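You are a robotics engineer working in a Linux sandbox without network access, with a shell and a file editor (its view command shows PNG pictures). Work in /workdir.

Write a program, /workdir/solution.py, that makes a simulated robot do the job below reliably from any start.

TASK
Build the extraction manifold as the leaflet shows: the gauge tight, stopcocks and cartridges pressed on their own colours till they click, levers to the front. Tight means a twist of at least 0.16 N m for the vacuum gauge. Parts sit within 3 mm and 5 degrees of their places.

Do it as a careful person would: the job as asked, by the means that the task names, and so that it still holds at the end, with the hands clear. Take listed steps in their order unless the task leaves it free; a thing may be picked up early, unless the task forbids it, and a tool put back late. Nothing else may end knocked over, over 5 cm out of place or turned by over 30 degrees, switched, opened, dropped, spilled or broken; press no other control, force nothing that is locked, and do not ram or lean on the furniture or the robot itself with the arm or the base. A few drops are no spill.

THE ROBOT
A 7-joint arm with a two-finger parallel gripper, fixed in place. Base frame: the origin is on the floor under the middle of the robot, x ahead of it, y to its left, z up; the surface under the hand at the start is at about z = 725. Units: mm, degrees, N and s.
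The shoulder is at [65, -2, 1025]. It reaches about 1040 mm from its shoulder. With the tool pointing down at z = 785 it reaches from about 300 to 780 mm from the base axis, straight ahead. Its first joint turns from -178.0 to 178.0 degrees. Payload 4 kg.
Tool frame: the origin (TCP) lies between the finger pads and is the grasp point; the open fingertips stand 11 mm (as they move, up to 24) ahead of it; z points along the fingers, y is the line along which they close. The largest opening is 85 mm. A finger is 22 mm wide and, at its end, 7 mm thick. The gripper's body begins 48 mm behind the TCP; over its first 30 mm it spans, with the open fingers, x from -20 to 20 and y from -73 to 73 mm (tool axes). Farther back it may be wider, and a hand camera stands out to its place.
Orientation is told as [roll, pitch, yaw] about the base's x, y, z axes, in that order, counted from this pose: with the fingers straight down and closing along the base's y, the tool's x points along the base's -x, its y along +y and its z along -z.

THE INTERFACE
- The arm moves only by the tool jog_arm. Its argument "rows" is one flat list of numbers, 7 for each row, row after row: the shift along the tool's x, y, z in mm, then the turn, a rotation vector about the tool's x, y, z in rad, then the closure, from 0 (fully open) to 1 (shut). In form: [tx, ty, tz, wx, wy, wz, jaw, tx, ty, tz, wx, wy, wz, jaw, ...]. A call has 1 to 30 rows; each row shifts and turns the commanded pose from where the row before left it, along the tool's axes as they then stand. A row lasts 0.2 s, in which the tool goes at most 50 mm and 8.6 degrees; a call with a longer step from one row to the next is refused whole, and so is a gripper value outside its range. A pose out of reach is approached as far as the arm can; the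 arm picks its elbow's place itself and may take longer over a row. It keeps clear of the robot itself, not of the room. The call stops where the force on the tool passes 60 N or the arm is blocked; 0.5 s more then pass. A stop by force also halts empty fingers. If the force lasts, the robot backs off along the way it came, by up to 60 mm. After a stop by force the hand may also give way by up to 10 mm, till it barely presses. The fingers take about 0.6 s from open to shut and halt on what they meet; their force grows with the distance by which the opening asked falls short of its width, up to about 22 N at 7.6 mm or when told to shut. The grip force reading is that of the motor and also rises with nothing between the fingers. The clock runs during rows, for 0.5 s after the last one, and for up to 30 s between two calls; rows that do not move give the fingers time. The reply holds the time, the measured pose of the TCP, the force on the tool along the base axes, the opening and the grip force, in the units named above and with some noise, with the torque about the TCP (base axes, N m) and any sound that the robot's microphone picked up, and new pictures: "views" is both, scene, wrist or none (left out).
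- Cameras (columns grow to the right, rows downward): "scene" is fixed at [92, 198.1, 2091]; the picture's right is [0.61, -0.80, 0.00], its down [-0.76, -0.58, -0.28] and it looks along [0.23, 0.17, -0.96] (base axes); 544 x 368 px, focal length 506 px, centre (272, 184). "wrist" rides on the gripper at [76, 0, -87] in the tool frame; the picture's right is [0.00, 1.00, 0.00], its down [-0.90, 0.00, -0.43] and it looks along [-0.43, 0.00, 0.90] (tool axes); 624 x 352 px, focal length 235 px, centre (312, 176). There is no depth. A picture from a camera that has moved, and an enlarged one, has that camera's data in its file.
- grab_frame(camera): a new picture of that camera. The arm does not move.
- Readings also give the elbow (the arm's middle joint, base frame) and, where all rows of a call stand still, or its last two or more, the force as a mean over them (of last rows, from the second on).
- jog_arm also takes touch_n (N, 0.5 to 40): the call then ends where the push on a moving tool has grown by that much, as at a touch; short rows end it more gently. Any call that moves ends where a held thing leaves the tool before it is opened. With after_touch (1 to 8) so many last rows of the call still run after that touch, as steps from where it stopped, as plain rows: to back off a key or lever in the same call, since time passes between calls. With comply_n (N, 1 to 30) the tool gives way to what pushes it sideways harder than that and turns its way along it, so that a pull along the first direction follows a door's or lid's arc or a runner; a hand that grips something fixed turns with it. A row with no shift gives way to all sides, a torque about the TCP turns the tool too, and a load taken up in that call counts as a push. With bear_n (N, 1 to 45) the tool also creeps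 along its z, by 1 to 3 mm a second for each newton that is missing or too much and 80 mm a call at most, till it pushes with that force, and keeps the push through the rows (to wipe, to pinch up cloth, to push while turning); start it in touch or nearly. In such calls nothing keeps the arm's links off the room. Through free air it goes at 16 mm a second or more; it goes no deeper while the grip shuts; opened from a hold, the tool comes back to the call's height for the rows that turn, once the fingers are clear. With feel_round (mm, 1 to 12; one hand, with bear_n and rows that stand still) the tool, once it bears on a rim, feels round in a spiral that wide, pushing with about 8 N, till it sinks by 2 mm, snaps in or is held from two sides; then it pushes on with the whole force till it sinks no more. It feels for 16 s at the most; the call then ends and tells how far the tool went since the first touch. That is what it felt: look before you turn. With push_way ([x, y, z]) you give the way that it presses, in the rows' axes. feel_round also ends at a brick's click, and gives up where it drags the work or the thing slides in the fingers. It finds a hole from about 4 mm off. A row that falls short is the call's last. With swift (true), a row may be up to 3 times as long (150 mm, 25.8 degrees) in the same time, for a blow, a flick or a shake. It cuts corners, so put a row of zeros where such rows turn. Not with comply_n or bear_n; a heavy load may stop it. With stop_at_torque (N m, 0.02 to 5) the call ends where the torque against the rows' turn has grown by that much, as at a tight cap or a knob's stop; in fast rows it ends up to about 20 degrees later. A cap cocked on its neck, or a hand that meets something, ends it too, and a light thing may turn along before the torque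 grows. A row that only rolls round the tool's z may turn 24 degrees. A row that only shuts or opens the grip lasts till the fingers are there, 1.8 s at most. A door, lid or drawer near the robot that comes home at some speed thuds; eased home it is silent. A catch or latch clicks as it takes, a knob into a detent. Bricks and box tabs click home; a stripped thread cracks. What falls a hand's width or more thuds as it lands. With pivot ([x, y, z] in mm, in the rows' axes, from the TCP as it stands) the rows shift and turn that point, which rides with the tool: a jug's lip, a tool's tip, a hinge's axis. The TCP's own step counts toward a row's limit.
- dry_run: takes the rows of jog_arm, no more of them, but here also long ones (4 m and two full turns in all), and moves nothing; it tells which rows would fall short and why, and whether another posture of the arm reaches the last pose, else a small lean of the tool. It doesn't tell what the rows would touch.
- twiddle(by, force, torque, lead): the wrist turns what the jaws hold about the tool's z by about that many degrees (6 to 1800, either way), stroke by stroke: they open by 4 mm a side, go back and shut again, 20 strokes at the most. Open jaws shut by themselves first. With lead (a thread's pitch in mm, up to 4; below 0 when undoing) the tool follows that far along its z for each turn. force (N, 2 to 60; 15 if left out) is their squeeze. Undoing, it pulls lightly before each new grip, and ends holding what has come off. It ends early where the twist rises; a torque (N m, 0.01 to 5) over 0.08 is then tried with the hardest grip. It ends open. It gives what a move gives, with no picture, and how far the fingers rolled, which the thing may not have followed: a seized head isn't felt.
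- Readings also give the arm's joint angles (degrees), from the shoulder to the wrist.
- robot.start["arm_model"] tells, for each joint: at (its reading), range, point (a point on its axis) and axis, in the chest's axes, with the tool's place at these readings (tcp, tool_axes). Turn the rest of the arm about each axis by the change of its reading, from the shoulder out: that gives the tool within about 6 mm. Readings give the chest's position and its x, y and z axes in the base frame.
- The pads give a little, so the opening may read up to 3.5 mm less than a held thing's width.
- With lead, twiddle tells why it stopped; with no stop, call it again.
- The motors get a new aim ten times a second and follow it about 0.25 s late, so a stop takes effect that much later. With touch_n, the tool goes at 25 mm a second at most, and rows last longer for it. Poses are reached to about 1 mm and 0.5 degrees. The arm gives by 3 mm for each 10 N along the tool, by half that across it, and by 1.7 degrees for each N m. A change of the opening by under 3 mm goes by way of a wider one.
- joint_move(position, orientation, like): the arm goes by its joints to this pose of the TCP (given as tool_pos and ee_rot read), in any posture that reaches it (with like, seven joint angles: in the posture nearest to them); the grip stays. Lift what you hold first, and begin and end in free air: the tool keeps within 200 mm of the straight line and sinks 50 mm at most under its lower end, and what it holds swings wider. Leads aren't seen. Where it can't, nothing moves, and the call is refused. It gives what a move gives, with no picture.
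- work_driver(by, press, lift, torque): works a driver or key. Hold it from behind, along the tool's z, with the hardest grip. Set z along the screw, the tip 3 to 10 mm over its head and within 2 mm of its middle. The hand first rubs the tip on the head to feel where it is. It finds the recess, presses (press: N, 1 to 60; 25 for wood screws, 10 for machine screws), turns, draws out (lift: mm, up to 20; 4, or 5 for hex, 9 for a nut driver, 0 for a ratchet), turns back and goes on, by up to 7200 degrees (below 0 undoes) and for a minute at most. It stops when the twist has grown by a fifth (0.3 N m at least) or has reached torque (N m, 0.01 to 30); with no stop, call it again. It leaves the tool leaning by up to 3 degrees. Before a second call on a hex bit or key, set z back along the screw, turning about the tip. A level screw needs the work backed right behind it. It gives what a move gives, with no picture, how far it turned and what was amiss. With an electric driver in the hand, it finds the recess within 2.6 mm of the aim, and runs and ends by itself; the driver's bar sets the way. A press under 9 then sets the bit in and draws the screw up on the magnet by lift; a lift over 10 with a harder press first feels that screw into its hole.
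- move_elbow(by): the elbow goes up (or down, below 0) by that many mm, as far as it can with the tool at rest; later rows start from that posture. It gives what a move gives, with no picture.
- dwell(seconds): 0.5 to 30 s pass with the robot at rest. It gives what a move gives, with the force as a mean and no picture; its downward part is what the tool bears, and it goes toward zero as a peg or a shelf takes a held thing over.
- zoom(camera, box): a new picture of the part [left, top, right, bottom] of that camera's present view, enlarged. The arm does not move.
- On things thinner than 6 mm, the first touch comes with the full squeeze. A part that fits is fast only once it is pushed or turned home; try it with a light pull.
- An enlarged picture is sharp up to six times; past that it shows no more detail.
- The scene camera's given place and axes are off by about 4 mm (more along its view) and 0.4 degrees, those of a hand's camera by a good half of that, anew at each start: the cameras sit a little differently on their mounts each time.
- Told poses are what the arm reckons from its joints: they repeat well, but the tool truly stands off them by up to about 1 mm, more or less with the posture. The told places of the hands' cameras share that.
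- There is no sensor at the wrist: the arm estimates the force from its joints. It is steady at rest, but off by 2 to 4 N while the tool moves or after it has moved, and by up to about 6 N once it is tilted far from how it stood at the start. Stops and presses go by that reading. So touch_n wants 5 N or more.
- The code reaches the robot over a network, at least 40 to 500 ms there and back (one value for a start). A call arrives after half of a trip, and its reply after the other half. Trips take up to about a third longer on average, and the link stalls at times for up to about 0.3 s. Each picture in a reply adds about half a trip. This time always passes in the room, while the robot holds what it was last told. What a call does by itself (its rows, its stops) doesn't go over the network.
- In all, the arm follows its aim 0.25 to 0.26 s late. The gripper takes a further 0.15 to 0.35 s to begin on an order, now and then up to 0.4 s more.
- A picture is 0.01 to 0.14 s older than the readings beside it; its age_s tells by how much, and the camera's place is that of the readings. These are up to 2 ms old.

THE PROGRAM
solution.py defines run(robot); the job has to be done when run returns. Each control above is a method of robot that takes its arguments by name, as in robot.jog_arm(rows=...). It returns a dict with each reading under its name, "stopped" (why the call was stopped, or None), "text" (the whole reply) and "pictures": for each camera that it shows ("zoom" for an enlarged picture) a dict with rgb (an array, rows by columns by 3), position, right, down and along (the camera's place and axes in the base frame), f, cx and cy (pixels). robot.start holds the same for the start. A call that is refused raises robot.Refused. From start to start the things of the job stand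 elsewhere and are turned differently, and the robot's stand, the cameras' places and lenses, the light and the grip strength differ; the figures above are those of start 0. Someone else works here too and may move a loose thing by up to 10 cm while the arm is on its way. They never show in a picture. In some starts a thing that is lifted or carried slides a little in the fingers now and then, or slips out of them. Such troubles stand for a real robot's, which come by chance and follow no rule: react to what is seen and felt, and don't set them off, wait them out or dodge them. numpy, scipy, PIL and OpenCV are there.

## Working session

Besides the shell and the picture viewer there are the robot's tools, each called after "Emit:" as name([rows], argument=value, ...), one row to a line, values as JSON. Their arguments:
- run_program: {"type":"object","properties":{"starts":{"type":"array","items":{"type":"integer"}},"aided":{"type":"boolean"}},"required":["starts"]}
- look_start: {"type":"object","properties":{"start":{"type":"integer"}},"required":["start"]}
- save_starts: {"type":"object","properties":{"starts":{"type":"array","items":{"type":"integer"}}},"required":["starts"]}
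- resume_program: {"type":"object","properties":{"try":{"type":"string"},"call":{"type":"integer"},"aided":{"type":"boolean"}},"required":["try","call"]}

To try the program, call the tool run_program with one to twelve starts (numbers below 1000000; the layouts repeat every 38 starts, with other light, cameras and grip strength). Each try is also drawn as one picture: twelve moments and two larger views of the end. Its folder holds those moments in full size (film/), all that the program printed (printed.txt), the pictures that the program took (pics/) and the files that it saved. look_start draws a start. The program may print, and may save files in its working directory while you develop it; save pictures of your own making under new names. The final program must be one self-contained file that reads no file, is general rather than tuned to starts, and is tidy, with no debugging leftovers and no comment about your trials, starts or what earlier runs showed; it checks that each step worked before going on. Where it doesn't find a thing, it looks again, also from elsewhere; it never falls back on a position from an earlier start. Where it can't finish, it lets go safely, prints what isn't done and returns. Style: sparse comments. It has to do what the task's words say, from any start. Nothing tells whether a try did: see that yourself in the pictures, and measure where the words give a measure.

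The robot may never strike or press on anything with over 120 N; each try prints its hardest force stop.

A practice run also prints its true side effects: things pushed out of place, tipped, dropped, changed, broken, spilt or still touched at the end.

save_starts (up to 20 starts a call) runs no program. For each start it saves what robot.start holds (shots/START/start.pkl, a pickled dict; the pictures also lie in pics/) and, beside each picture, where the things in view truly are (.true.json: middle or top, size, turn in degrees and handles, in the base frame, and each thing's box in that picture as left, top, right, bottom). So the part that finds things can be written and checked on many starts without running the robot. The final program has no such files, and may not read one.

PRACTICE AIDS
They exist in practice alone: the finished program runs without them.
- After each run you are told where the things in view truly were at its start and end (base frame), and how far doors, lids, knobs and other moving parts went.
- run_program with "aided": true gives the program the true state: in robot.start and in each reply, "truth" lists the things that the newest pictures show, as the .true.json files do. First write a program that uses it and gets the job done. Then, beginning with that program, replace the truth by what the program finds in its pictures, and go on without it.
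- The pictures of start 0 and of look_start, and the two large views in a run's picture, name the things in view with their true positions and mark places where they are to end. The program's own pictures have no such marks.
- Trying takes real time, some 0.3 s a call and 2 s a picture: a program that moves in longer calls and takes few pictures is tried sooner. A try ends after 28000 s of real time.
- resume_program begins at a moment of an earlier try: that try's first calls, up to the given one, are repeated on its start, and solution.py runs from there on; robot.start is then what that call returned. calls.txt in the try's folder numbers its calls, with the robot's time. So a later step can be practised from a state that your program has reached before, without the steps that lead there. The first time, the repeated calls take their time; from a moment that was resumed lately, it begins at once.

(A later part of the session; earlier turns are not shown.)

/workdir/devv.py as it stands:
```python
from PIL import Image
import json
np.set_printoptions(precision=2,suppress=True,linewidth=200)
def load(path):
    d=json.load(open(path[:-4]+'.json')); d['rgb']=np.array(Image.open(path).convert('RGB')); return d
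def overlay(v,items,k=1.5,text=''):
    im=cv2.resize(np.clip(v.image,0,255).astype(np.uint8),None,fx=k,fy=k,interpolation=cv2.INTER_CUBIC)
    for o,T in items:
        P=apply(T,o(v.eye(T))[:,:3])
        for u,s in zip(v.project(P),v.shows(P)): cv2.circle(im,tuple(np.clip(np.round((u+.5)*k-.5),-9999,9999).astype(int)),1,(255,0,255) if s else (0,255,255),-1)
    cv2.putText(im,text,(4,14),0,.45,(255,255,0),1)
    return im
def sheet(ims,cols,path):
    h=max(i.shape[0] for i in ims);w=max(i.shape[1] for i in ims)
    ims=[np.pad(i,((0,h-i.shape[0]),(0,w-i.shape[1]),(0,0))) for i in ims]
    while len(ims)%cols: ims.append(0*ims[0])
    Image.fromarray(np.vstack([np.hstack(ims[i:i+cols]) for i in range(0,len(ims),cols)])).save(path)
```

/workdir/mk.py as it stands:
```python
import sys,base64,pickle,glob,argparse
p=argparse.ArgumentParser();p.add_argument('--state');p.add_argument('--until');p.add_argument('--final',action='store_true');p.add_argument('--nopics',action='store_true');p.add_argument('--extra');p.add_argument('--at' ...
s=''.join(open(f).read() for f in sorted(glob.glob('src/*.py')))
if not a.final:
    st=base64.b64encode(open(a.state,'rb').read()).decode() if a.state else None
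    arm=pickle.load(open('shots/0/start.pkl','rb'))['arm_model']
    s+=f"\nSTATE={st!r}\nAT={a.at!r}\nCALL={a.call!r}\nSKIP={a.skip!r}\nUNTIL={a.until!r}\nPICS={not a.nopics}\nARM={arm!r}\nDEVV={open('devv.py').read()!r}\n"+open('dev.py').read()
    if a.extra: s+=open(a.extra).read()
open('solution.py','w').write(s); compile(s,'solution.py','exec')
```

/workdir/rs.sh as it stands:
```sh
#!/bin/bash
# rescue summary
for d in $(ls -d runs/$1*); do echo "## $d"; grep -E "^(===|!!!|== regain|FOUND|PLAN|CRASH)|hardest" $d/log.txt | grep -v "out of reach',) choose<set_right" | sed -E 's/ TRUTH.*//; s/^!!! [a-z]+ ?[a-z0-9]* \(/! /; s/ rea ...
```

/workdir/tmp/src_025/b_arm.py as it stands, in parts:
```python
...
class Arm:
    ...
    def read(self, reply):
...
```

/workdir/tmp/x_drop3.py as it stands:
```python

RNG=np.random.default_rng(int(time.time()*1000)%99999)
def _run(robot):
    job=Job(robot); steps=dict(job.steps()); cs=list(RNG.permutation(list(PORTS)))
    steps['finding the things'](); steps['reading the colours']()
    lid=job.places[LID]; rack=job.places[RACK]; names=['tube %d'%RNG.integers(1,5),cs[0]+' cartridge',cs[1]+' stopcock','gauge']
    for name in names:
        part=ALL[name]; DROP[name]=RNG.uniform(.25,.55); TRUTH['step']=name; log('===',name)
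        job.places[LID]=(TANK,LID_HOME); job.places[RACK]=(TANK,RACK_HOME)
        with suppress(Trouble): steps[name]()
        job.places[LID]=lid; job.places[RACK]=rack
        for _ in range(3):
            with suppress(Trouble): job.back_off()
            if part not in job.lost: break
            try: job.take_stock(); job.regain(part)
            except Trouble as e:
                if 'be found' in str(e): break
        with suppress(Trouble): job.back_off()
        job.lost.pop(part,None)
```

```bash
cd /workdir && python3 - <<'EOF'
s=open('tmp/x_drop3.py').read()
s=s.replace("names=['tube %d'%RNG.integers(1,5),cs[0]+' cartridge',cs[1]+' stopcock','gauge']","names=['gauge','tube %d'%RNG.integers(1,3),cs[1]+' stopcock',cs[0]+' cartridge',cs[2]+' stopcock',cs[3]+' cartridge','tube %d'%RNG.integers(3,5)]").replace("RNG.uniform(.25,.55)","RNG.uniform(0,.3)")
open('tmp/x_drop6.py','w').write(s)
EOF
python3 mk.py --extra tmp/x_drop6.py
```

```text
(no output)
```

Emit:
run_program(starts=[77,84,86,87,89,91], aided=true)

```text
start 77: the program ran to its end; ended at 869 s after 467 calls; force stops 0; side effects: spe tube1 on the floor; picture: runs/027_start77/film.png
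truly, at the start (base frame, mm): vacuum tank middle [318.0, 547.0, 771.0], turned 134.0 degrees; grey tube rack middle [197.0, 361.0, 760.0], turned 147.0 degrees; collection tube middle [77.0, 624.0, 763.0], turned -48.0 degrees; collection tube middle [106.0, 593.0, 763.0], turned -48.0 degrees; collection tube middle [134.0, 562.0, 763.0], turned -48.0 degrees; collection tube middle [162.0, 531.0, 763.0], turned -48.0 degrees; manifold lid middle [193.0, 777.0, 739.0], turned 64.0 degrees; red stopcock middle [494.0, 120.0, 762.0], turned -22.0 degrees; red cartridge middle [491.0, 188.0, 763.0], turned -37.0 degrees; yellow stopcock middle [425.0, 172.0, 762.0], turned -57.0 degrees; yellow cartridge middle [558.0, 138.0, 763.0], turned -37.0 degrees; green stopcock middle [529.0, 95.0, 762.0], turned -7.0 degrees; green cartridge middle [458.0, 213.0, 763.0], turned -37.0 degrees; blue stopcock middle [459.0, 146.0, 762.0], turned -47.0 degrees; blue cartridge middle [525.0, 163.0, 763.0], turned -37.0 degrees; vacuum gauge middle [541.0, 219.0, 760.0], turned -37.0 degrees
truly, at the end (base frame, mm): vacuum tank middle [318.0, 547.0, 771.0], turned 134.0 degrees; grey tube rack middle [197.0, 361.0, 760.0], turned 147.0 degrees; collection tube middle [77.0, 624.0, 763.0], turned -48.0 degrees; collection tube middle [134.0, 562.0, 763.0], turned -48.0 degrees; collection tube middle [162.0, 531.0, 763.0], turned -47.0 degrees; manifold lid middle [193.0, 777.0, 739.0], turned 64.0 degrees; green cartridge middle [458.0, 212.0, 763.0], turned -91.0 degrees; vacuum gauge middle [540.0, 218.0, 760.0], turned -48.0 degrees; white tube stand middle [120.0, 577.0, 738.0], turned -48.0 degrees

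start 84: the program ran to its end; ended at 1139 s after 533 calls; force stops 0; side effects: none; picture: runs/027_start84/film.png
truly, at the start (base frame, mm): vacuum tank middle [443.0, 480.0, 771.0], turned 42.0 degrees; grey tube rack middle [58.0, 698.0, 760.0], turned 146.0 degrees; collection tube middle [231.0, 615.0, 763.0], turned -38.0 degrees; collection tube middle [264.0, 589.0, 763.0], turned -38.0 degrees; collection tube middle [297.0, 563.0, 763.0], turned -38.0 degrees; collection tube middle [330.0, 537.0, 763.0], turned -38.0 degrees; manifold lid middle [271.0, 800.0, 739.0], turned -11.0 degrees; red stopcock middle [490.0, 140.0, 762.0], turned -32.0 degrees; red cartridge middle [500.0, 207.0, 763.0], turned -47.0 degrees; yellow stopcock middle [432.0, 204.0, 762.0], turned -67.0 degrees; yellow cartridge middle [557.0, 146.0, 763.0], turned -47.0 degrees; green stopcock middle [520.0, 108.0, 762.0], turned -17.0 degrees; green cartridge middle [471.0, 238.0, 763.0], turned -47.0 degrees; blue stopcock middle [460.0, 172.0, 762.0], turned -57.0 degrees; blue cartridge middle [528.0, 176.0, 763.0], turned -47.0 degrees; vacuum gauge middle [554.0, 228.0, 760.0], turned -47.0 degrees
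truly, at the end (base frame, mm): vacuum tank middle [443.0, 480.0, 771.0], turned 42.0 degrees; grey tube rack middle [58.0, 698.0, 760.0], turned 146.0 degrees; collection tube middle [231.0, 615.0, 763.0], turned -43.0 degrees; collection tube middle [264.0, 589.0, 763.0], turned -38.0 degrees; collection tube middle [297.0, 563.0, 763.0], turned -45.0 degrees; collection tube middle [330.0, 537.0, 763.0], turned -38.0 degrees; manifold lid middle [271.0, 800.0, 739.0], turned -11.0 degrees; red stopcock middle [489.0, 139.0, 762.0], turned -34.0 degrees; red cartridge middle [499.0, 208.0, 763.0], turned -50.0 degrees; yellow stopcock middle [355.0, 230.0, 730.0], turned 96.0 degrees; yellow cartridge middle [555.0, 145.0, 763.0], turned -47.0 degrees; green stopcock middle [524.0, 113.0, 762.0], turned 99.0 degrees; green cartridge middle [470.0, 238.0, 763.0], turned -47.0 degrees; blue stopcock middle [459.0, 172.0, 762.0], turned -57.0 degrees; blue cartridge middle [567.0, 387.0, 733.0], turned 53.0 degrees; vacuum gauge middle [552.0, 228.0, 760.0], turned 130.0 degrees

start 86: the program ran to its end; ended at 1241 s after 616 calls; force stops 0; side effects: spe tube0 on the floor; picture: runs/027_start86/film.png
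truly, at the start (base frame, mm): vacuum tank middle [340.0, 320.0, 771.0], turned 96.0 degrees; grey tube rack middle [43.0, 484.0, 760.0], turned 155.0 degrees; collection tube middle [154.0, 573.0, 763.0], turned -61.0 degrees; collection tube middle [175.0, 537.0, 763.0], turned -61.0 degrees; collection tube middle [195.0, 500.0, 763.0], turned -61.0 degrees; collection tube middle [216.0, 464.0, 763.0], turned -61.0 degrees; manifold lid middle [271.0, 692.0, 739.0], turned -30.0 degrees; red stopcock middle [606.0, 193.0, 762.0], turned -23.0 degrees; red cartridge middle [605.0, 261.0, 763.0], turned -38.0 degrees; yellow stopcock middle [538.0, 247.0, 762.0], turned -58.0 degrees; yellow cartridge middle [671.0, 209.0, 763.0], turned -38.0 degrees; green stopcock middle [640.0, 167.0, 762.0], turned -8.0 degrees; green cartridge middle [572.0, 287.0, 763.0], turned -38.0 degrees; blue stopcock middle [572.0, 220.0, 762.0], turned -48.0 degrees; blue cartridge middle [638.0, 235.0, 763.0], turned -38.0 degrees; vacuum gauge middle [655.0, 290.0, 760.0], turned -38.0 degrees
truly, at the end (base frame, mm): vacuum tank middle [340.0, 320.0, 771.0], turned 96.0 degrees; grey tube rack middle [43.0, 484.0, 760.0], turned 155.0 degrees; collection tube middle [175.0, 537.0, 763.0], turned -60.0 degrees; collection tube middle [196.0, 501.0, 763.0], turned -60.0 degrees; collection tube middle [217.0, 465.0, 763.0], turned -145.0 degrees; manifold lid middle [271.0, 692.0, 739.0], turned -30.0 degrees; red stopcock middle [606.0, 193.0, 762.0], turned -24.0 degrees; red cartridge middle [605.0, 262.0, 763.0], turned -16.0 degrees; yellow stopcock middle [538.0, 251.0, 762.0], turned -95.0 degrees; yellow cartridge middle [671.0, 208.0, 763.0], turned -39.0 degrees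; green stopcock middle [639.0, 167.0, 762.0], turned -8.0 degrees; green cartridge middle [572.0, 288.0, 763.0], turned -62.0 degrees; blue stopcock middle [575.0, 228.0, 762.0], turned -175.0 degrees; blue cartridge middle [638.0, 235.0, 763.0], turned -39.0 degrees; vacuum gauge middle [655.0, 289.0, 760.0], turned -53.0 degrees; white tube stand middle [185.0, 519.0, 738.0], turned -60.0 degrees

start 87: the program ran to its end; ended at 1208 s after 613 calls; force stops 0; side effects: none; picture: runs/027_start87/film.png
truly, at the start (base frame, mm): vacuum tank middle [639.0, 161.0, 771.0], turned -9.0 degrees; grey tube rack middle [832.0, 240.0, 760.0], turned -92.0 degrees; collection tube middle [552.0, 458.0, 763.0], turned -88.0 degrees; collection tube middle [553.0, 416.0, 763.0], turned -88.0 degrees; collection tube middle [554.0, 374.0, 763.0], turned -88.0 degrees; collection tube middle [556.0, 332.0, 763.0], turned -88.0 degrees; manifold lid middle [762.0, 504.0, 739.0], turned -53.0 degrees; red stopcock middle [588.0, -229.0, 762.0], turned -58.0 degrees; red cartridge middle [626.0, -173.0, 763.0], turned -73.0 degrees; yellow stopcock middle [564.0, -146.0, 762.0], turned -93.0 degrees; yellow cartridge middle [650.0, -253.0, 763.0], turned -73.0 degrees; green stopcock middle [601.0, -271.0, 762.0], turned -43.0 degrees; green cartridge middle [614.0, -133.0, 763.0], turned -73.0 degrees; blue stopcock middle [576.0, -187.0, 762.0], turned -83.0 degrees; blue cartridge middle [638.0, -213.0, 763.0], turned -73.0 degrees; vacuum gauge middle [684.0, -178.0, 760.0], turned -73.0 degrees
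truly, at the end (base frame, mm): vacuum tank middle [639.0, 161.0, 771.0], turned -9.0 degrees; grey tube rack middle [832.0, 240.0, 760.0], turned -92.0 degrees; collection tube middle [550.0, 459.0, 763.0], turned 47.0 degrees; collection tube middle [552.0, 417.0, 763.0], turned -87.0 degrees; collection tube middle [553.0, 375.0, 763.0], turned -62.0 degrees; collection tube middle [556.0, 333.0, 763.0], turned -87.0 degrees; manifold lid middle [762.0, 504.0, 739.0], turned -53.0 degrees; red stopcock middle [594.0, -220.0, 762.0], turned 162.0 degrees; red cartridge middle [629.0, -172.0, 763.0], turned -75.0 degrees; yellow stopcock middle [565.0, -144.0, 762.0], turned -81.0 degrees; yellow cartridge middle [650.0, -253.0, 763.0], turned -75.0 degrees; green stopcock middle [600.0, -268.0, 762.0], turned -45.0 degrees; green cartridge middle [617.0, -130.0, 763.0], turned 62.0 degrees; blue stopcock middle [577.0, -185.0, 762.0], turned -84.0 degrees; blue cartridge middle [639.0, -212.0, 763.0], turned -66.0 degrees; vacuum gauge middle [685.0, -177.0, 760.0], turned -70.0 degrees

start 89: the program ran to its end; ended at 980 s after 442 calls; force stops 0; side effects: none; picture: runs/027_start89/film.png
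truly, at the start (base frame, mm): vacuum tank middle [231.0, 436.0, 771.0], turned -171.0 degrees; grey tube rack middle [-24.0, 532.0, 760.0], turned -40.0 degrees; collection tube middle [88.0, 691.0, 763.0], turned -65.0 degrees; collection tube middle [106.0, 652.0, 763.0], turned -65.0 degrees; collection tube middle [123.0, 614.0, 763.0], turned -65.0 degrees; collection tube middle [141.0, 576.0, 763.0], turned -65.0 degrees; manifold lid middle [231.0, 829.0, 739.0], turned -146.0 degrees; red stopcock middle [423.0, 261.0, 762.0], turned -56.0 degrees; red cartridge middle [459.0, 319.0, 763.0], turned -71.0 degrees; yellow stopcock middle [395.0, 343.0, 762.0], turned -91.0 degrees; yellow cartridge middle [486.0, 240.0, 763.0], turned -71.0 degrees; green stopcock middle [438.0, 221.0, 762.0], turned -41.0 degrees; green cartridge middle [445.0, 359.0, 763.0], turned -71.0 degrees; blue stopcock middle [409.0, 303.0, 762.0], turned -81.0 degrees; blue cartridge middle [472.0, 280.0, 763.0], turned -71.0 degrees; vacuum gauge middle [517.0, 317.0, 760.0], turned -71.0 degrees
truly, at the end (base frame, mm): vacuum tank middle [231.0, 436.0, 771.0], turned -171.0 degrees; grey tube rack middle [-24.0, 532.0, 760.0], turned -40.0 degrees; collection tube middle [89.0, 691.0, 763.0], turned -66.0 degrees; collection tube middle [106.0, 653.0, 763.0], turned -66.0 degrees; collection tube middle [123.0, 614.0, 763.0], turned -66.0 degrees; collection tube middle [140.0, 576.0, 763.0], turned -61.0 degrees; manifold lid middle [231.0, 829.0, 739.0], turned -146.0 degrees; red stopcock middle [421.0, 266.0, 762.0], turned -59.0 degrees; red cartridge middle [459.0, 323.0, 763.0], turned -98.0 degrees; yellow stopcock middle [396.0, 350.0, 762.0], turned -91.0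 degrees; yellow cartridge middle [484.0, 243.0, 763.0], turned -74.0 degrees; green stopcock middle [432.0, 227.0, 762.0], turned -76.0 degrees; green cartridge middle [446.0, 363.0, 763.0], turned -73.0 degrees; blue stopcock middle [415.0, 313.0, 762.0], turned 148.0 degrees; blue cartridge middle [471.0, 282.0, 763.0], turned -73.0 degrees; vacuum gauge middle [517.0, 318.0, 760.0], turned -63.0 degrees

start 91: the program ran to its end; ended at 1411 s after 644 calls; force stops 0; side effects: none; picture: runs/027_start91/film.png
truly, at the start (base frame, mm): vacuum tank middle [232.0, 517.0, 771.0], turned -146.0 degrees; grey tube rack middle [-29.0, 641.0, 760.0], turned -45.0 degrees; collection tube middle [-9.0, 744.0, 763.0], turned -43.0 degrees; collection tube middle [22.0, 715.0, 763.0], turned -43.0 degrees; collection tube middle [53.0, 687.0, 763.0], turned -43.0 degrees; collection tube middle [84.0, 658.0, 763.0], turned -43.0 degrees; manifold lid middle [149.0, 790.0, 739.0], turned 92.0 degrees; red stopcock middle [422.0, 347.0, 762.0], turned -26.0 degrees; red cartridge middle [424.0, 415.0, 763.0], turned -41.0 degrees; yellow stopcock middle [357.0, 405.0, 762.0], turned -61.0 degrees; yellow cartridge middle [487.0, 360.0, 763.0], turned -41.0 degrees; green stopcock middle [455.0, 319.0, 762.0], turned -11.0 degrees; green cartridge middle [393.0, 443.0, 763.0], turned -41.0 degrees; blue stopcock middle [389.0, 376.0, 762.0], turned -51.0 degrees; blue cartridge middle [456.0, 387.0, 763.0], turned -41.0 degrees; vacuum gauge middle [476.0, 442.0, 760.0], turned -41.0 degrees
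truly, at the end (base frame, mm): vacuum tank middle [232.0, 517.0, 771.0], turned -146.0 degrees; grey tube rack middle [-29.0, 641.0, 761.0], turned -45.0 degrees; collection tube middle [24.0, 663.0, 733.0], turned 34.0 degrees; collection tube middle [22.0, 715.0, 763.0], turned -42.0 degrees; collection tube middle [-9.0, 744.0, 763.0], turned -40.0 degrees; collection tube middle [84.0, 658.0, 763.0], turned -43.0 degrees; manifold lid middle [149.0, 790.0, 739.0], turned 92.0 degrees; red stopcock middle [426.0, 361.0, 762.0], turned 121.0 degrees; red cartridge middle [425.0, 423.0, 763.0], turned -46.0 degrees; yellow stopcock middle [358.0, 414.0, 762.0], turned -59.0 degrees; yellow cartridge middle [385.0, 405.0, 761.0], turned 20.0 degrees; green stopcock middle [451.0, 324.0, 762.0], turned -14.0 degrees; green cartridge middle [394.0, 450.0, 763.0], turned -47.0 degrees; blue stopcock middle [241.0, 381.0, 730.0], turned 79.0 degrees; blue cartridge middle [454.0, 393.0, 763.0], turned -44.0 degrees; vacuum gauge middle [199.0, 426.0, 739.0], turned 17.0 degrees
```

```bash
cd /workdir && sed -i "s/| grep -v \"out of reach',) choose<set_right\"/| grep -vE \"out of reach',\\\\) choose<set_right|slipped out of the fingers',\\\\) travel<travel<bring\"/; s/s\/ to \\\\\[.\*\/\/;/s\/ to \\\\[.*\/\/; s\/fittings stand|tube stand\/S\/; s\/ along -?0.0\/\/; s\/true tilt\/tt\/;/" rs.sh && ./rs.sh 027
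```

```text
## runs/027_start77

=== gauge; r@ 41; == regained S; 
=== tube 2; r@ 69; ! "it can't be found",) seek; 
=== blue stopcock; r@ 241; == regained S; 
=== green cartridge; r@ 270; F [457. 211. 763.] tilt 4 err [-0.6 -1.3 0.1] tt 5; == regained S; 
=== red stopcock; r@ 310; F [476. 148. 774.] tilt 92 err [-2. -0.7 10.1] tt 90; PLAN S leans 40 52; ! 'it slipped out of the fingers',) snatch<set_right; r@ 347; F [488. 159. 759.] tilt 90 err [-0.2 0.1 0.8] tt 90; PLAN S leans 45 45; ! 'the fingers met something',) close_on<snatch<set_right; r@ 373; F [488. 159. 759.] tilt 90 err [-0.5 -0.2 1.1] tt 90; PLAN S leans 45 45; ! 'the fingers met something',) close_on<snatch<set_right; 
=== yellow cartridge; r@ 418; F [557. 136. 763.] tilt 6 err [-0.5 0.1 -0.3] tt 6; == regained S; 
=== tube 4; r@ 462; == regained S; 
## runs/027_start84

=== gauge; r@ 41; F [595. 327. 741.] tilt 179 err [0.2 -0.3 -0.4] tt 180; PLAN None leans 40 45; F [577. 339. 745.] tilt 88 err [0.4 -0.4 0. ] tt 90; PLAN S leans 50 38; == regained S; 
=== tube 2; r@ 126; == regained S; 
=== green stopcock; r@ 155; F [520. 134. 758.] tilt 93 err [-0.3 -0.2 0.3] tt 90; PLAN None leans 15 15 along 1.0; F [554. 374. 731.] tilt 93 err [-0.1 -0.6 0.6] tt 90; PLAN S leans 45 48; == regained S; 
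=== blue cartridge; r@ 241; F [496. 193. 761.] tilt 88 err [-0.7 -0.4 0.5] tt 88; PLAN None leans 5 15 along 1.0; F [566. 386. 733.] tilt 89 err [-0.6 -0.5 -0.4] tt 89; PLAN S leans 35 54; ! "it doesn't go down into its place",) insert<set_right; r@ 314; ! "it can't be found",) seek; 
=== yellow stopcock; r@ 414; F [355. 230. 731.] tilt 88 err [-0.3 -0.5 0.6] tt 90; PLAN S leans 35 53; ! 'the fingers met something',) close_on<snatch<set_right; r@ 439; F [355. 230. 731.] tilt 89 err [-0.2 -0.2 1. ] tt 90; PLAN S leans 35 54; ! 'the fingers met something',) close_on<snatch<set_right; r@ 464; F [354. 230. 730.] tilt 90 err [-0.6 -0. -0.1] tt 90; PLAN S leans 35 55; ! 'the fingers met something',) close_on<snatch<set_right; 
=== red cartridge; ! "it isn't where it should be",) expect<pick<fit_cartridge<_run; r@ 495; F [498. 209. 762.] tilt 5 err [-0.5 0.6 -0.6] tt 5; == regained S; 
=== tube 4; r@ 528; == regained S; 
## runs/027_start86

=== gauge; r@ 44; == regained S; 
=== tube 1; r@ 72; F [259. 397. 733.] tilt 90 err [-0.1 1.6 -0.3] tt 90; PLAN None leans 20 20; F [481. 441. 733.] tilt 89 err [-0. 0.6 0.1] tt 90; PLAN S leans 50 39; == regained S; 
=== yellow stopcock; r@ 152; F [433. 171. 743.] tilt 179 err [-0. 1.9 0.9] tt 180; PLAN None leans 40 50; F [474. 379. 731.] tilt 88 err [-0.1 1.1 1. ] tt 90; PLAN S leans 50 38; == regained S; 
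=== green cartridge; r@ 236; F [594. 302. 762.] tilt 87 err [0.2 1.2 0.8] tt 88; PLAN None leans 5 0; F [500. 401. 734.] tilt 89 err [0.3 1.1 0.9] tt 89; PLAN S leans 50 39; == regained S; 
=== blue stopcock; r@ 316; F [471. 115. 742.] tilt 179 err [0.2 0.8 0.5] tt 180; PLAN None leans 40 50; F [478. 380. 746.] tilt 89 err [-0.1 1.1 10.3] tt 90; PLAN S leans 45 44; == regained S; 
=== red cartridge; r@ 406; == regained S; 
=== tube 4; r@ 434; ! "it can't be found",) seek; 
## runs/027_start87

=== gauge; r@ 41; F [705. -73. 741.] tilt 0 err [0.1 0.6 0. ] tt 0; PLAN S leans 0 0; ! 'it slipped out of the fingers',) travel<travel<set_right; r@ 74; F [728. -121. 741.] tilt 177 err [0.1 -0.5 0. ] tt 180; PLAN None leans 25 40 along 0.1; F [669. -27. 741.] tilt 179 err [0. 0.3 0. ] tt 180; PLAN None leans 30 40; F [649. 24. 739.] tilt 49 err [0.2 -0. -0.2] tt 48; PLAN S leans 45 4; == regained S; 
=== tube 1; r@ 174; F [543. 432. 758.] tilt 90 err [0.7 0.2 -1. ] tt 90; PLAN None leans 20 20 along 1.0; F [650. 19. 733.] tilt 89 err [0.3 -0.3 -0.4] tt 90; PLAN S leans 50 39; == regained S; 
=== red stopcock; r@ 260; F [550. -252. 742.] tilt 180 err [-0.5 0.2 -0.1] tt 180; PLAN None leans 40 35; F [662. 7. 746.] tilt 88 err [0.8 0.5 9.7] tt 90; PLAN S leans 55 33; == regained S; 
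=== green cartridge; r@ 374; F [606. -147. 772.] tilt 51 err [0.2 -0.2 0.7] tt 51; PLAN S leans 25 26; == regained S; 
=== yellow stopcock; r@ 438; F [480. -69. 742.] tilt 179 err [0.5 0.4 0.5] tt 180; PLAN None leans 40 30; F [618. 21. 731.] tilt 91 err [0.3 -0.5 0.6] tt 90; PLAN S leans 40 51; == regained S; 
=== blue cartridge; r@ 517; F [546. -70. 733.] tilt 89 err [0.4 -0.1 0.4] tt 89; PLAN S leans 35 54; == regained S; 
=== tube 3; r@ 577; F [549. 367. 777.] tilt 19 err [0.4 -0. 0.6] tt 19; PLAN S leans 20 1; == regained S; 
## runs/027_start89

=== gauge; r@ 41; F [520. 319. 763.] tilt 21 err [0.1 -0.7 0.6] tt 21; PLAN S leans 20 1; == regained S; 
=== tube 1; r@ 153; == regained S; 
=== green stopcock; r@ 181; F [363. 203. 730.] tilt 92 err [-0.3 -0.6 0.4] tt 90; PLAN S leans 40 52; ! 'the fingers met something',) close_on<snatch<set_right; r@ 213; F [363. 203. 730.] tilt 97 err [-0. -0.6 0.5] tt 90; PLAN None leans 0 5; F [277. 575. 731.] tilt 94 err [0.4 -0.6 1.1] tt 90; PLAN S leans 50 44; == regained S; 
=== red cartridge; r@ 289; == regained S; 
=== blue stopcock; r@ 317; F [397. 324. 759.] tilt 86 err [0.5 0.6 0.7] tt 90; PLAN None leans 5 10 along -1.0; F [461. 485. 730.] tilt 90 err [-0.1 -0.3 0.1] tt 90; PLAN None leans 0 0; F [463. 484. 730.] tilt 86 err [-0.1 -0.1 0. ] tt 90; PLAN S leans 45 41; == regained S; 
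=== yellow cartridge; ! "it isn't where it should be",) expect<pick<fit_cartridge<_run; r@ 403; F [484. 243. 763.] tilt 3 err [0.5 -0.2 -0.3] tt 3; == regained S; 
=== tube 4; r@ 436; == regained S; 
## runs/027_start91

=== gauge; r@ 41; ! "it can't be found",) seek; 
=== tube 2; r@ 124; == regained rack; 
=== red stopcock; r@ 152; F [384. 205. 730.] tilt 92 err [-0.3 -1.2 -0.3] tt 90; PLAN S leans 45 47; == regained S; 
=== green cartridge; ! "it isn't where it should be",) expect<pick<fit_cartridge<_run; r@ 208; F [391. 441. 762.] tilt 5 err [0.4 -0.8 -0.5] tt 5; == regained S; 
=== blue stopcock; r@ 240; F [296. 402. 731.] tilt 97 err [-0. -0. 1.3] tt 90; PLAN None leans 5 0; F [240. 382. 730.] tilt 84 err [0.2 -0.1 0.4] tt 90; PLAN S leans 40 44; ! "it doesn't go down into its place",) insert<set_right; r@ 308; ! "it can't be found",) seek; 
=== yellow cartridge; r@ 403; F [380. 419. 761.] tilt 93 err [-8.8 20.4 0.2] tt 89; PLAN S leans 40 53; ! "it doesn't go down into its place",) insert<set_right; r@ 446; ! "it can't be found",) seek; 
=== tube 4; r@ 527; F [53. 687. 764.] tilt 0 err [0.2 0.4 1. ] tt 0; PLAN S leans 10 10; == regained rack; 
```

```bash
cd /workdir; grep -h -B1 "regained rack" runs/027_start91/log.txt | grep fit | cut -c1-120; grep -h "stands<stands_at" runs/027*/log.txt | awk '{print $2, substr($4,2)}' | sort -k1,1 -k2,2n | awk '{a[$1]=a[$1]" "substr($2,3)} END{for(k in a) print k, a[k]}'; for r in 84 77; do grep -B3 -m1 "fingers met" runs/027_start$r/log.txt | cut -c1-210; done;  for r in 84 91; do grep -B9 "go down" runs/027_start$r/log.txt | grep -vE "travel" | cut -c1-200; done
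```

```text
fit102 above stands<stands_at s0.41 d[-0.4 0.3 0. 0. 0. 0. ] -> [-14.6 626.1 728. 29.6 0. ]
fit535 above stands<stands_at s0.34 d[-0.1 -0.1 0. 0. 0. 0. ] -> [-72.8 684.8 728. 14.5 0. ]
above  00 00 00 00 00 00 00 00 00 00 00 00 01 01 01 01 02 02 02 03 04 07 09 12 13 16 31 32 34 35 36 41 41 78 81 82 82 82 82 84 85 85 87 87 88 88 93 93 93 93 93 94 94 94 94 96 97 97 97 97
#426 932.2 1 close_on<snatch [371.8,230.9,783.0] [-0.1,35.2,6.7] F[2.1,0.5,-0.8] M-0.28 w33.7 j-59,83,126
#427 933.6 4 align<close_on [371.9,230.8,779.8] [-0.1,35.2,6.7] F[2.0,0.0,-0.6] M-0.23 w33.7 j-59,83,126
#428 936.3 12 close_on<snatch touch=9 [373.3,231.8,759.1] [-0.2,34.5,6.6] F[1.7,-0.9,1.2] M-0.25 w33.7 j-58,83,126 >> TOUCH
!!! yellow stopcock ('the fingers met something',) close_on<snatch<set_right<regain TRUTH [([355.0, 230.0, 730.0], 96.0, 90, [721.0, 740.0])]
#360 671.7 1 close_on<snatch [485.0,144.6,808.9] [0.1,44.9,-101.6] F[-2.0,2.2,-0.5] M0.09 w34.0 j-57,117,78
#361 673.1 4 align<close_on [485.2,144.3,806.5] [0.2,44.9,-101.6] F[-2.0,0.7,2.3] M-0.01 w34.0 j-57,117,78
#362 674.8 12 close_on<snatch touch=9 [485.3,145.6,798.3] [0.1,44.9,-101.8] F[0.6,0.6,-0.1] M0.22 w34.0 j-56,117,79 >> TOUCH
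!!! red stopcock ('the fingers met something',) close_on<snatch<set_right<regain TRUTH [([488.0, 159.0, 758.0], -11.0, 90, [749.0, 768.0])]
#285 546.6 4 snatch<set_right [588.7,369.3,772.3] [-0.1,34.9,-37.2] F[2.4,0.1,-2.1] M-0.22 w14.8 j-23,23,119
fit220 cartridge_shape set_right<regain s0.79 d[0.1 0.3 0.1 0. 0. 0. ] -> [527.5 176.8 772.7 -49.5 0.3]
#290 560.8 2 lower<insert [538.9,162.1,823.8] [-0.3,-54.5,130.7] F[3.7,1.1,1.0] M0.2 w14.8 j13,59,-31
#291 562.4 5 align<lower [538.6,162.2,819.3] [-0.4,-54.5,130.8] F[2.8,1.3,-0.9] M0.25 w14.8 j12,59,-31
#292 563.8 4 align<lower [538.6,162.2,819.4] [0.5,-54.4,130.1] F[3.2,0.5,0.0] M0.13 w14.8 j13,59,-32
#293 567.7 19 lower<insert touch=7 [539.1,162.8,799.1] [0.2,-54.3,130.4] F[3.8,1.6,1.7] M0.24 w14.8 j12,58,-31 >> TOUCH
!!! blue cartridge ("it doesn't go down into its place",) insert<set_right<regain<_run TRUTH [([528.0, 176.0, 770.0], -161.0, 0, [735.0, 805.0])]
fit205 stopcock_shape set_right<regain s0.71 d[-0.1 0.1 0.1 0. -2.9 0. ] -> [393. 377.6 789.7 -64.4 3. ]
#281 576.8 3 lower<insert [403.5,355.9,798.7] [-0.1,-47.0,115.7] F[-0.6,-0.1,1.2] M0.0 w12.0 j-47,102,-73
#282 578.4 5 align<lower [403.2,355.9,793.9] [-0.1,-46.9,115.8] F[-0.3,0.1,1.3] M-0.08 w12.0 j-47,102,-73
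#283 579.8 4 align<lower [403.3,355.9,793.9] [-0.1,-46.9,115.8] F[-0.5,-0.2,1.3] M-0.13 w12.0 j-47,102,-73
#284 582.1 13 lower<insert touch=7 [402.8,356.7,791.0] [0.0,-46.4,115.3] F[-0.6,-0.4,1.3] M-0.07 w12.0 j-46,102,-73 >> TOUCH
#285 599.3 6 press<insert bear_=9,feel_=4 [402.5,356.8,790.0] [0.5,-46.9,115.0] F[-3.5,2.0,7.0] M-0.16 w12.0 j-45,102,-71 >> the tool went since the first touch: [-0.7,0.3,-0.7]
#286 600.9 8 insert<set_right touch=7 [403.5,356.1,790.2] [0.4,-46.7,115.2] F[-1.3,0.7,1.5] M-0.26 w12.0 j-45,101,-71 >> TOUCH
!!! blue stopcock ("it doesn't go down into its place",) insert<set_right<regain<_run TRUTH [([389.0, 375.0, 770.0], -88.0, 4, [752.0, 788.0])]
--
fit314 cartridge_shape set_right<regain s0.63 d[-0.4 0.3 6.7 0. -3.7 0. ] -> [485.6 360.9 780.3 148.3 3.4]
#421 903.8 2 lower<insert [499.2,354.2,824.0] [0.1,49.9,-31.6] F[-1.6,1.1,-2.3] M-0.01 w14.8 j-92,43,98
#422 905.4 5 align<lower [499.2,354.0,819.1] [0.1,49.9,-31.5] F[-1.7,1.3,-3.3] M-0.03 w14.8 j-92,43,99
#423 906.8 4 align<lower [498.4,353.6,818.0] [-0.3,49.5,-32.4] F[-1.0,0.4,-2.4] M-0.12 w14.8 j-92,45,98
#424 908.2 4 align<lower [499.0,353.6,819.1] [0.0,49.7,-31.8] F[-2.5,-0.4,-2.8] M-0.26 w14.8 j-92,44,98
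#425 909.6 4 align<lower [498.6,354.9,818.1] [0.0,49.7,-31.8] F[-2.0,0.0,-2.2] M-0.14 w14.8 j-92,44,98
#426 913.7 19 lower<insert touch=7 [499.5,353.7,799.4] [0.2,49.9,-31.6] F[-1.4,0.2,-1.2] M-0.13 w14.8 j-91,43,100 >> TOUCH
!!! yellow cartridge ("it doesn't go down into its place",) insert<set_right<regain<_run TRUTH [([485.0, 363.0, 788.0], -136.0, 179, [753.0, 823.0])]
```

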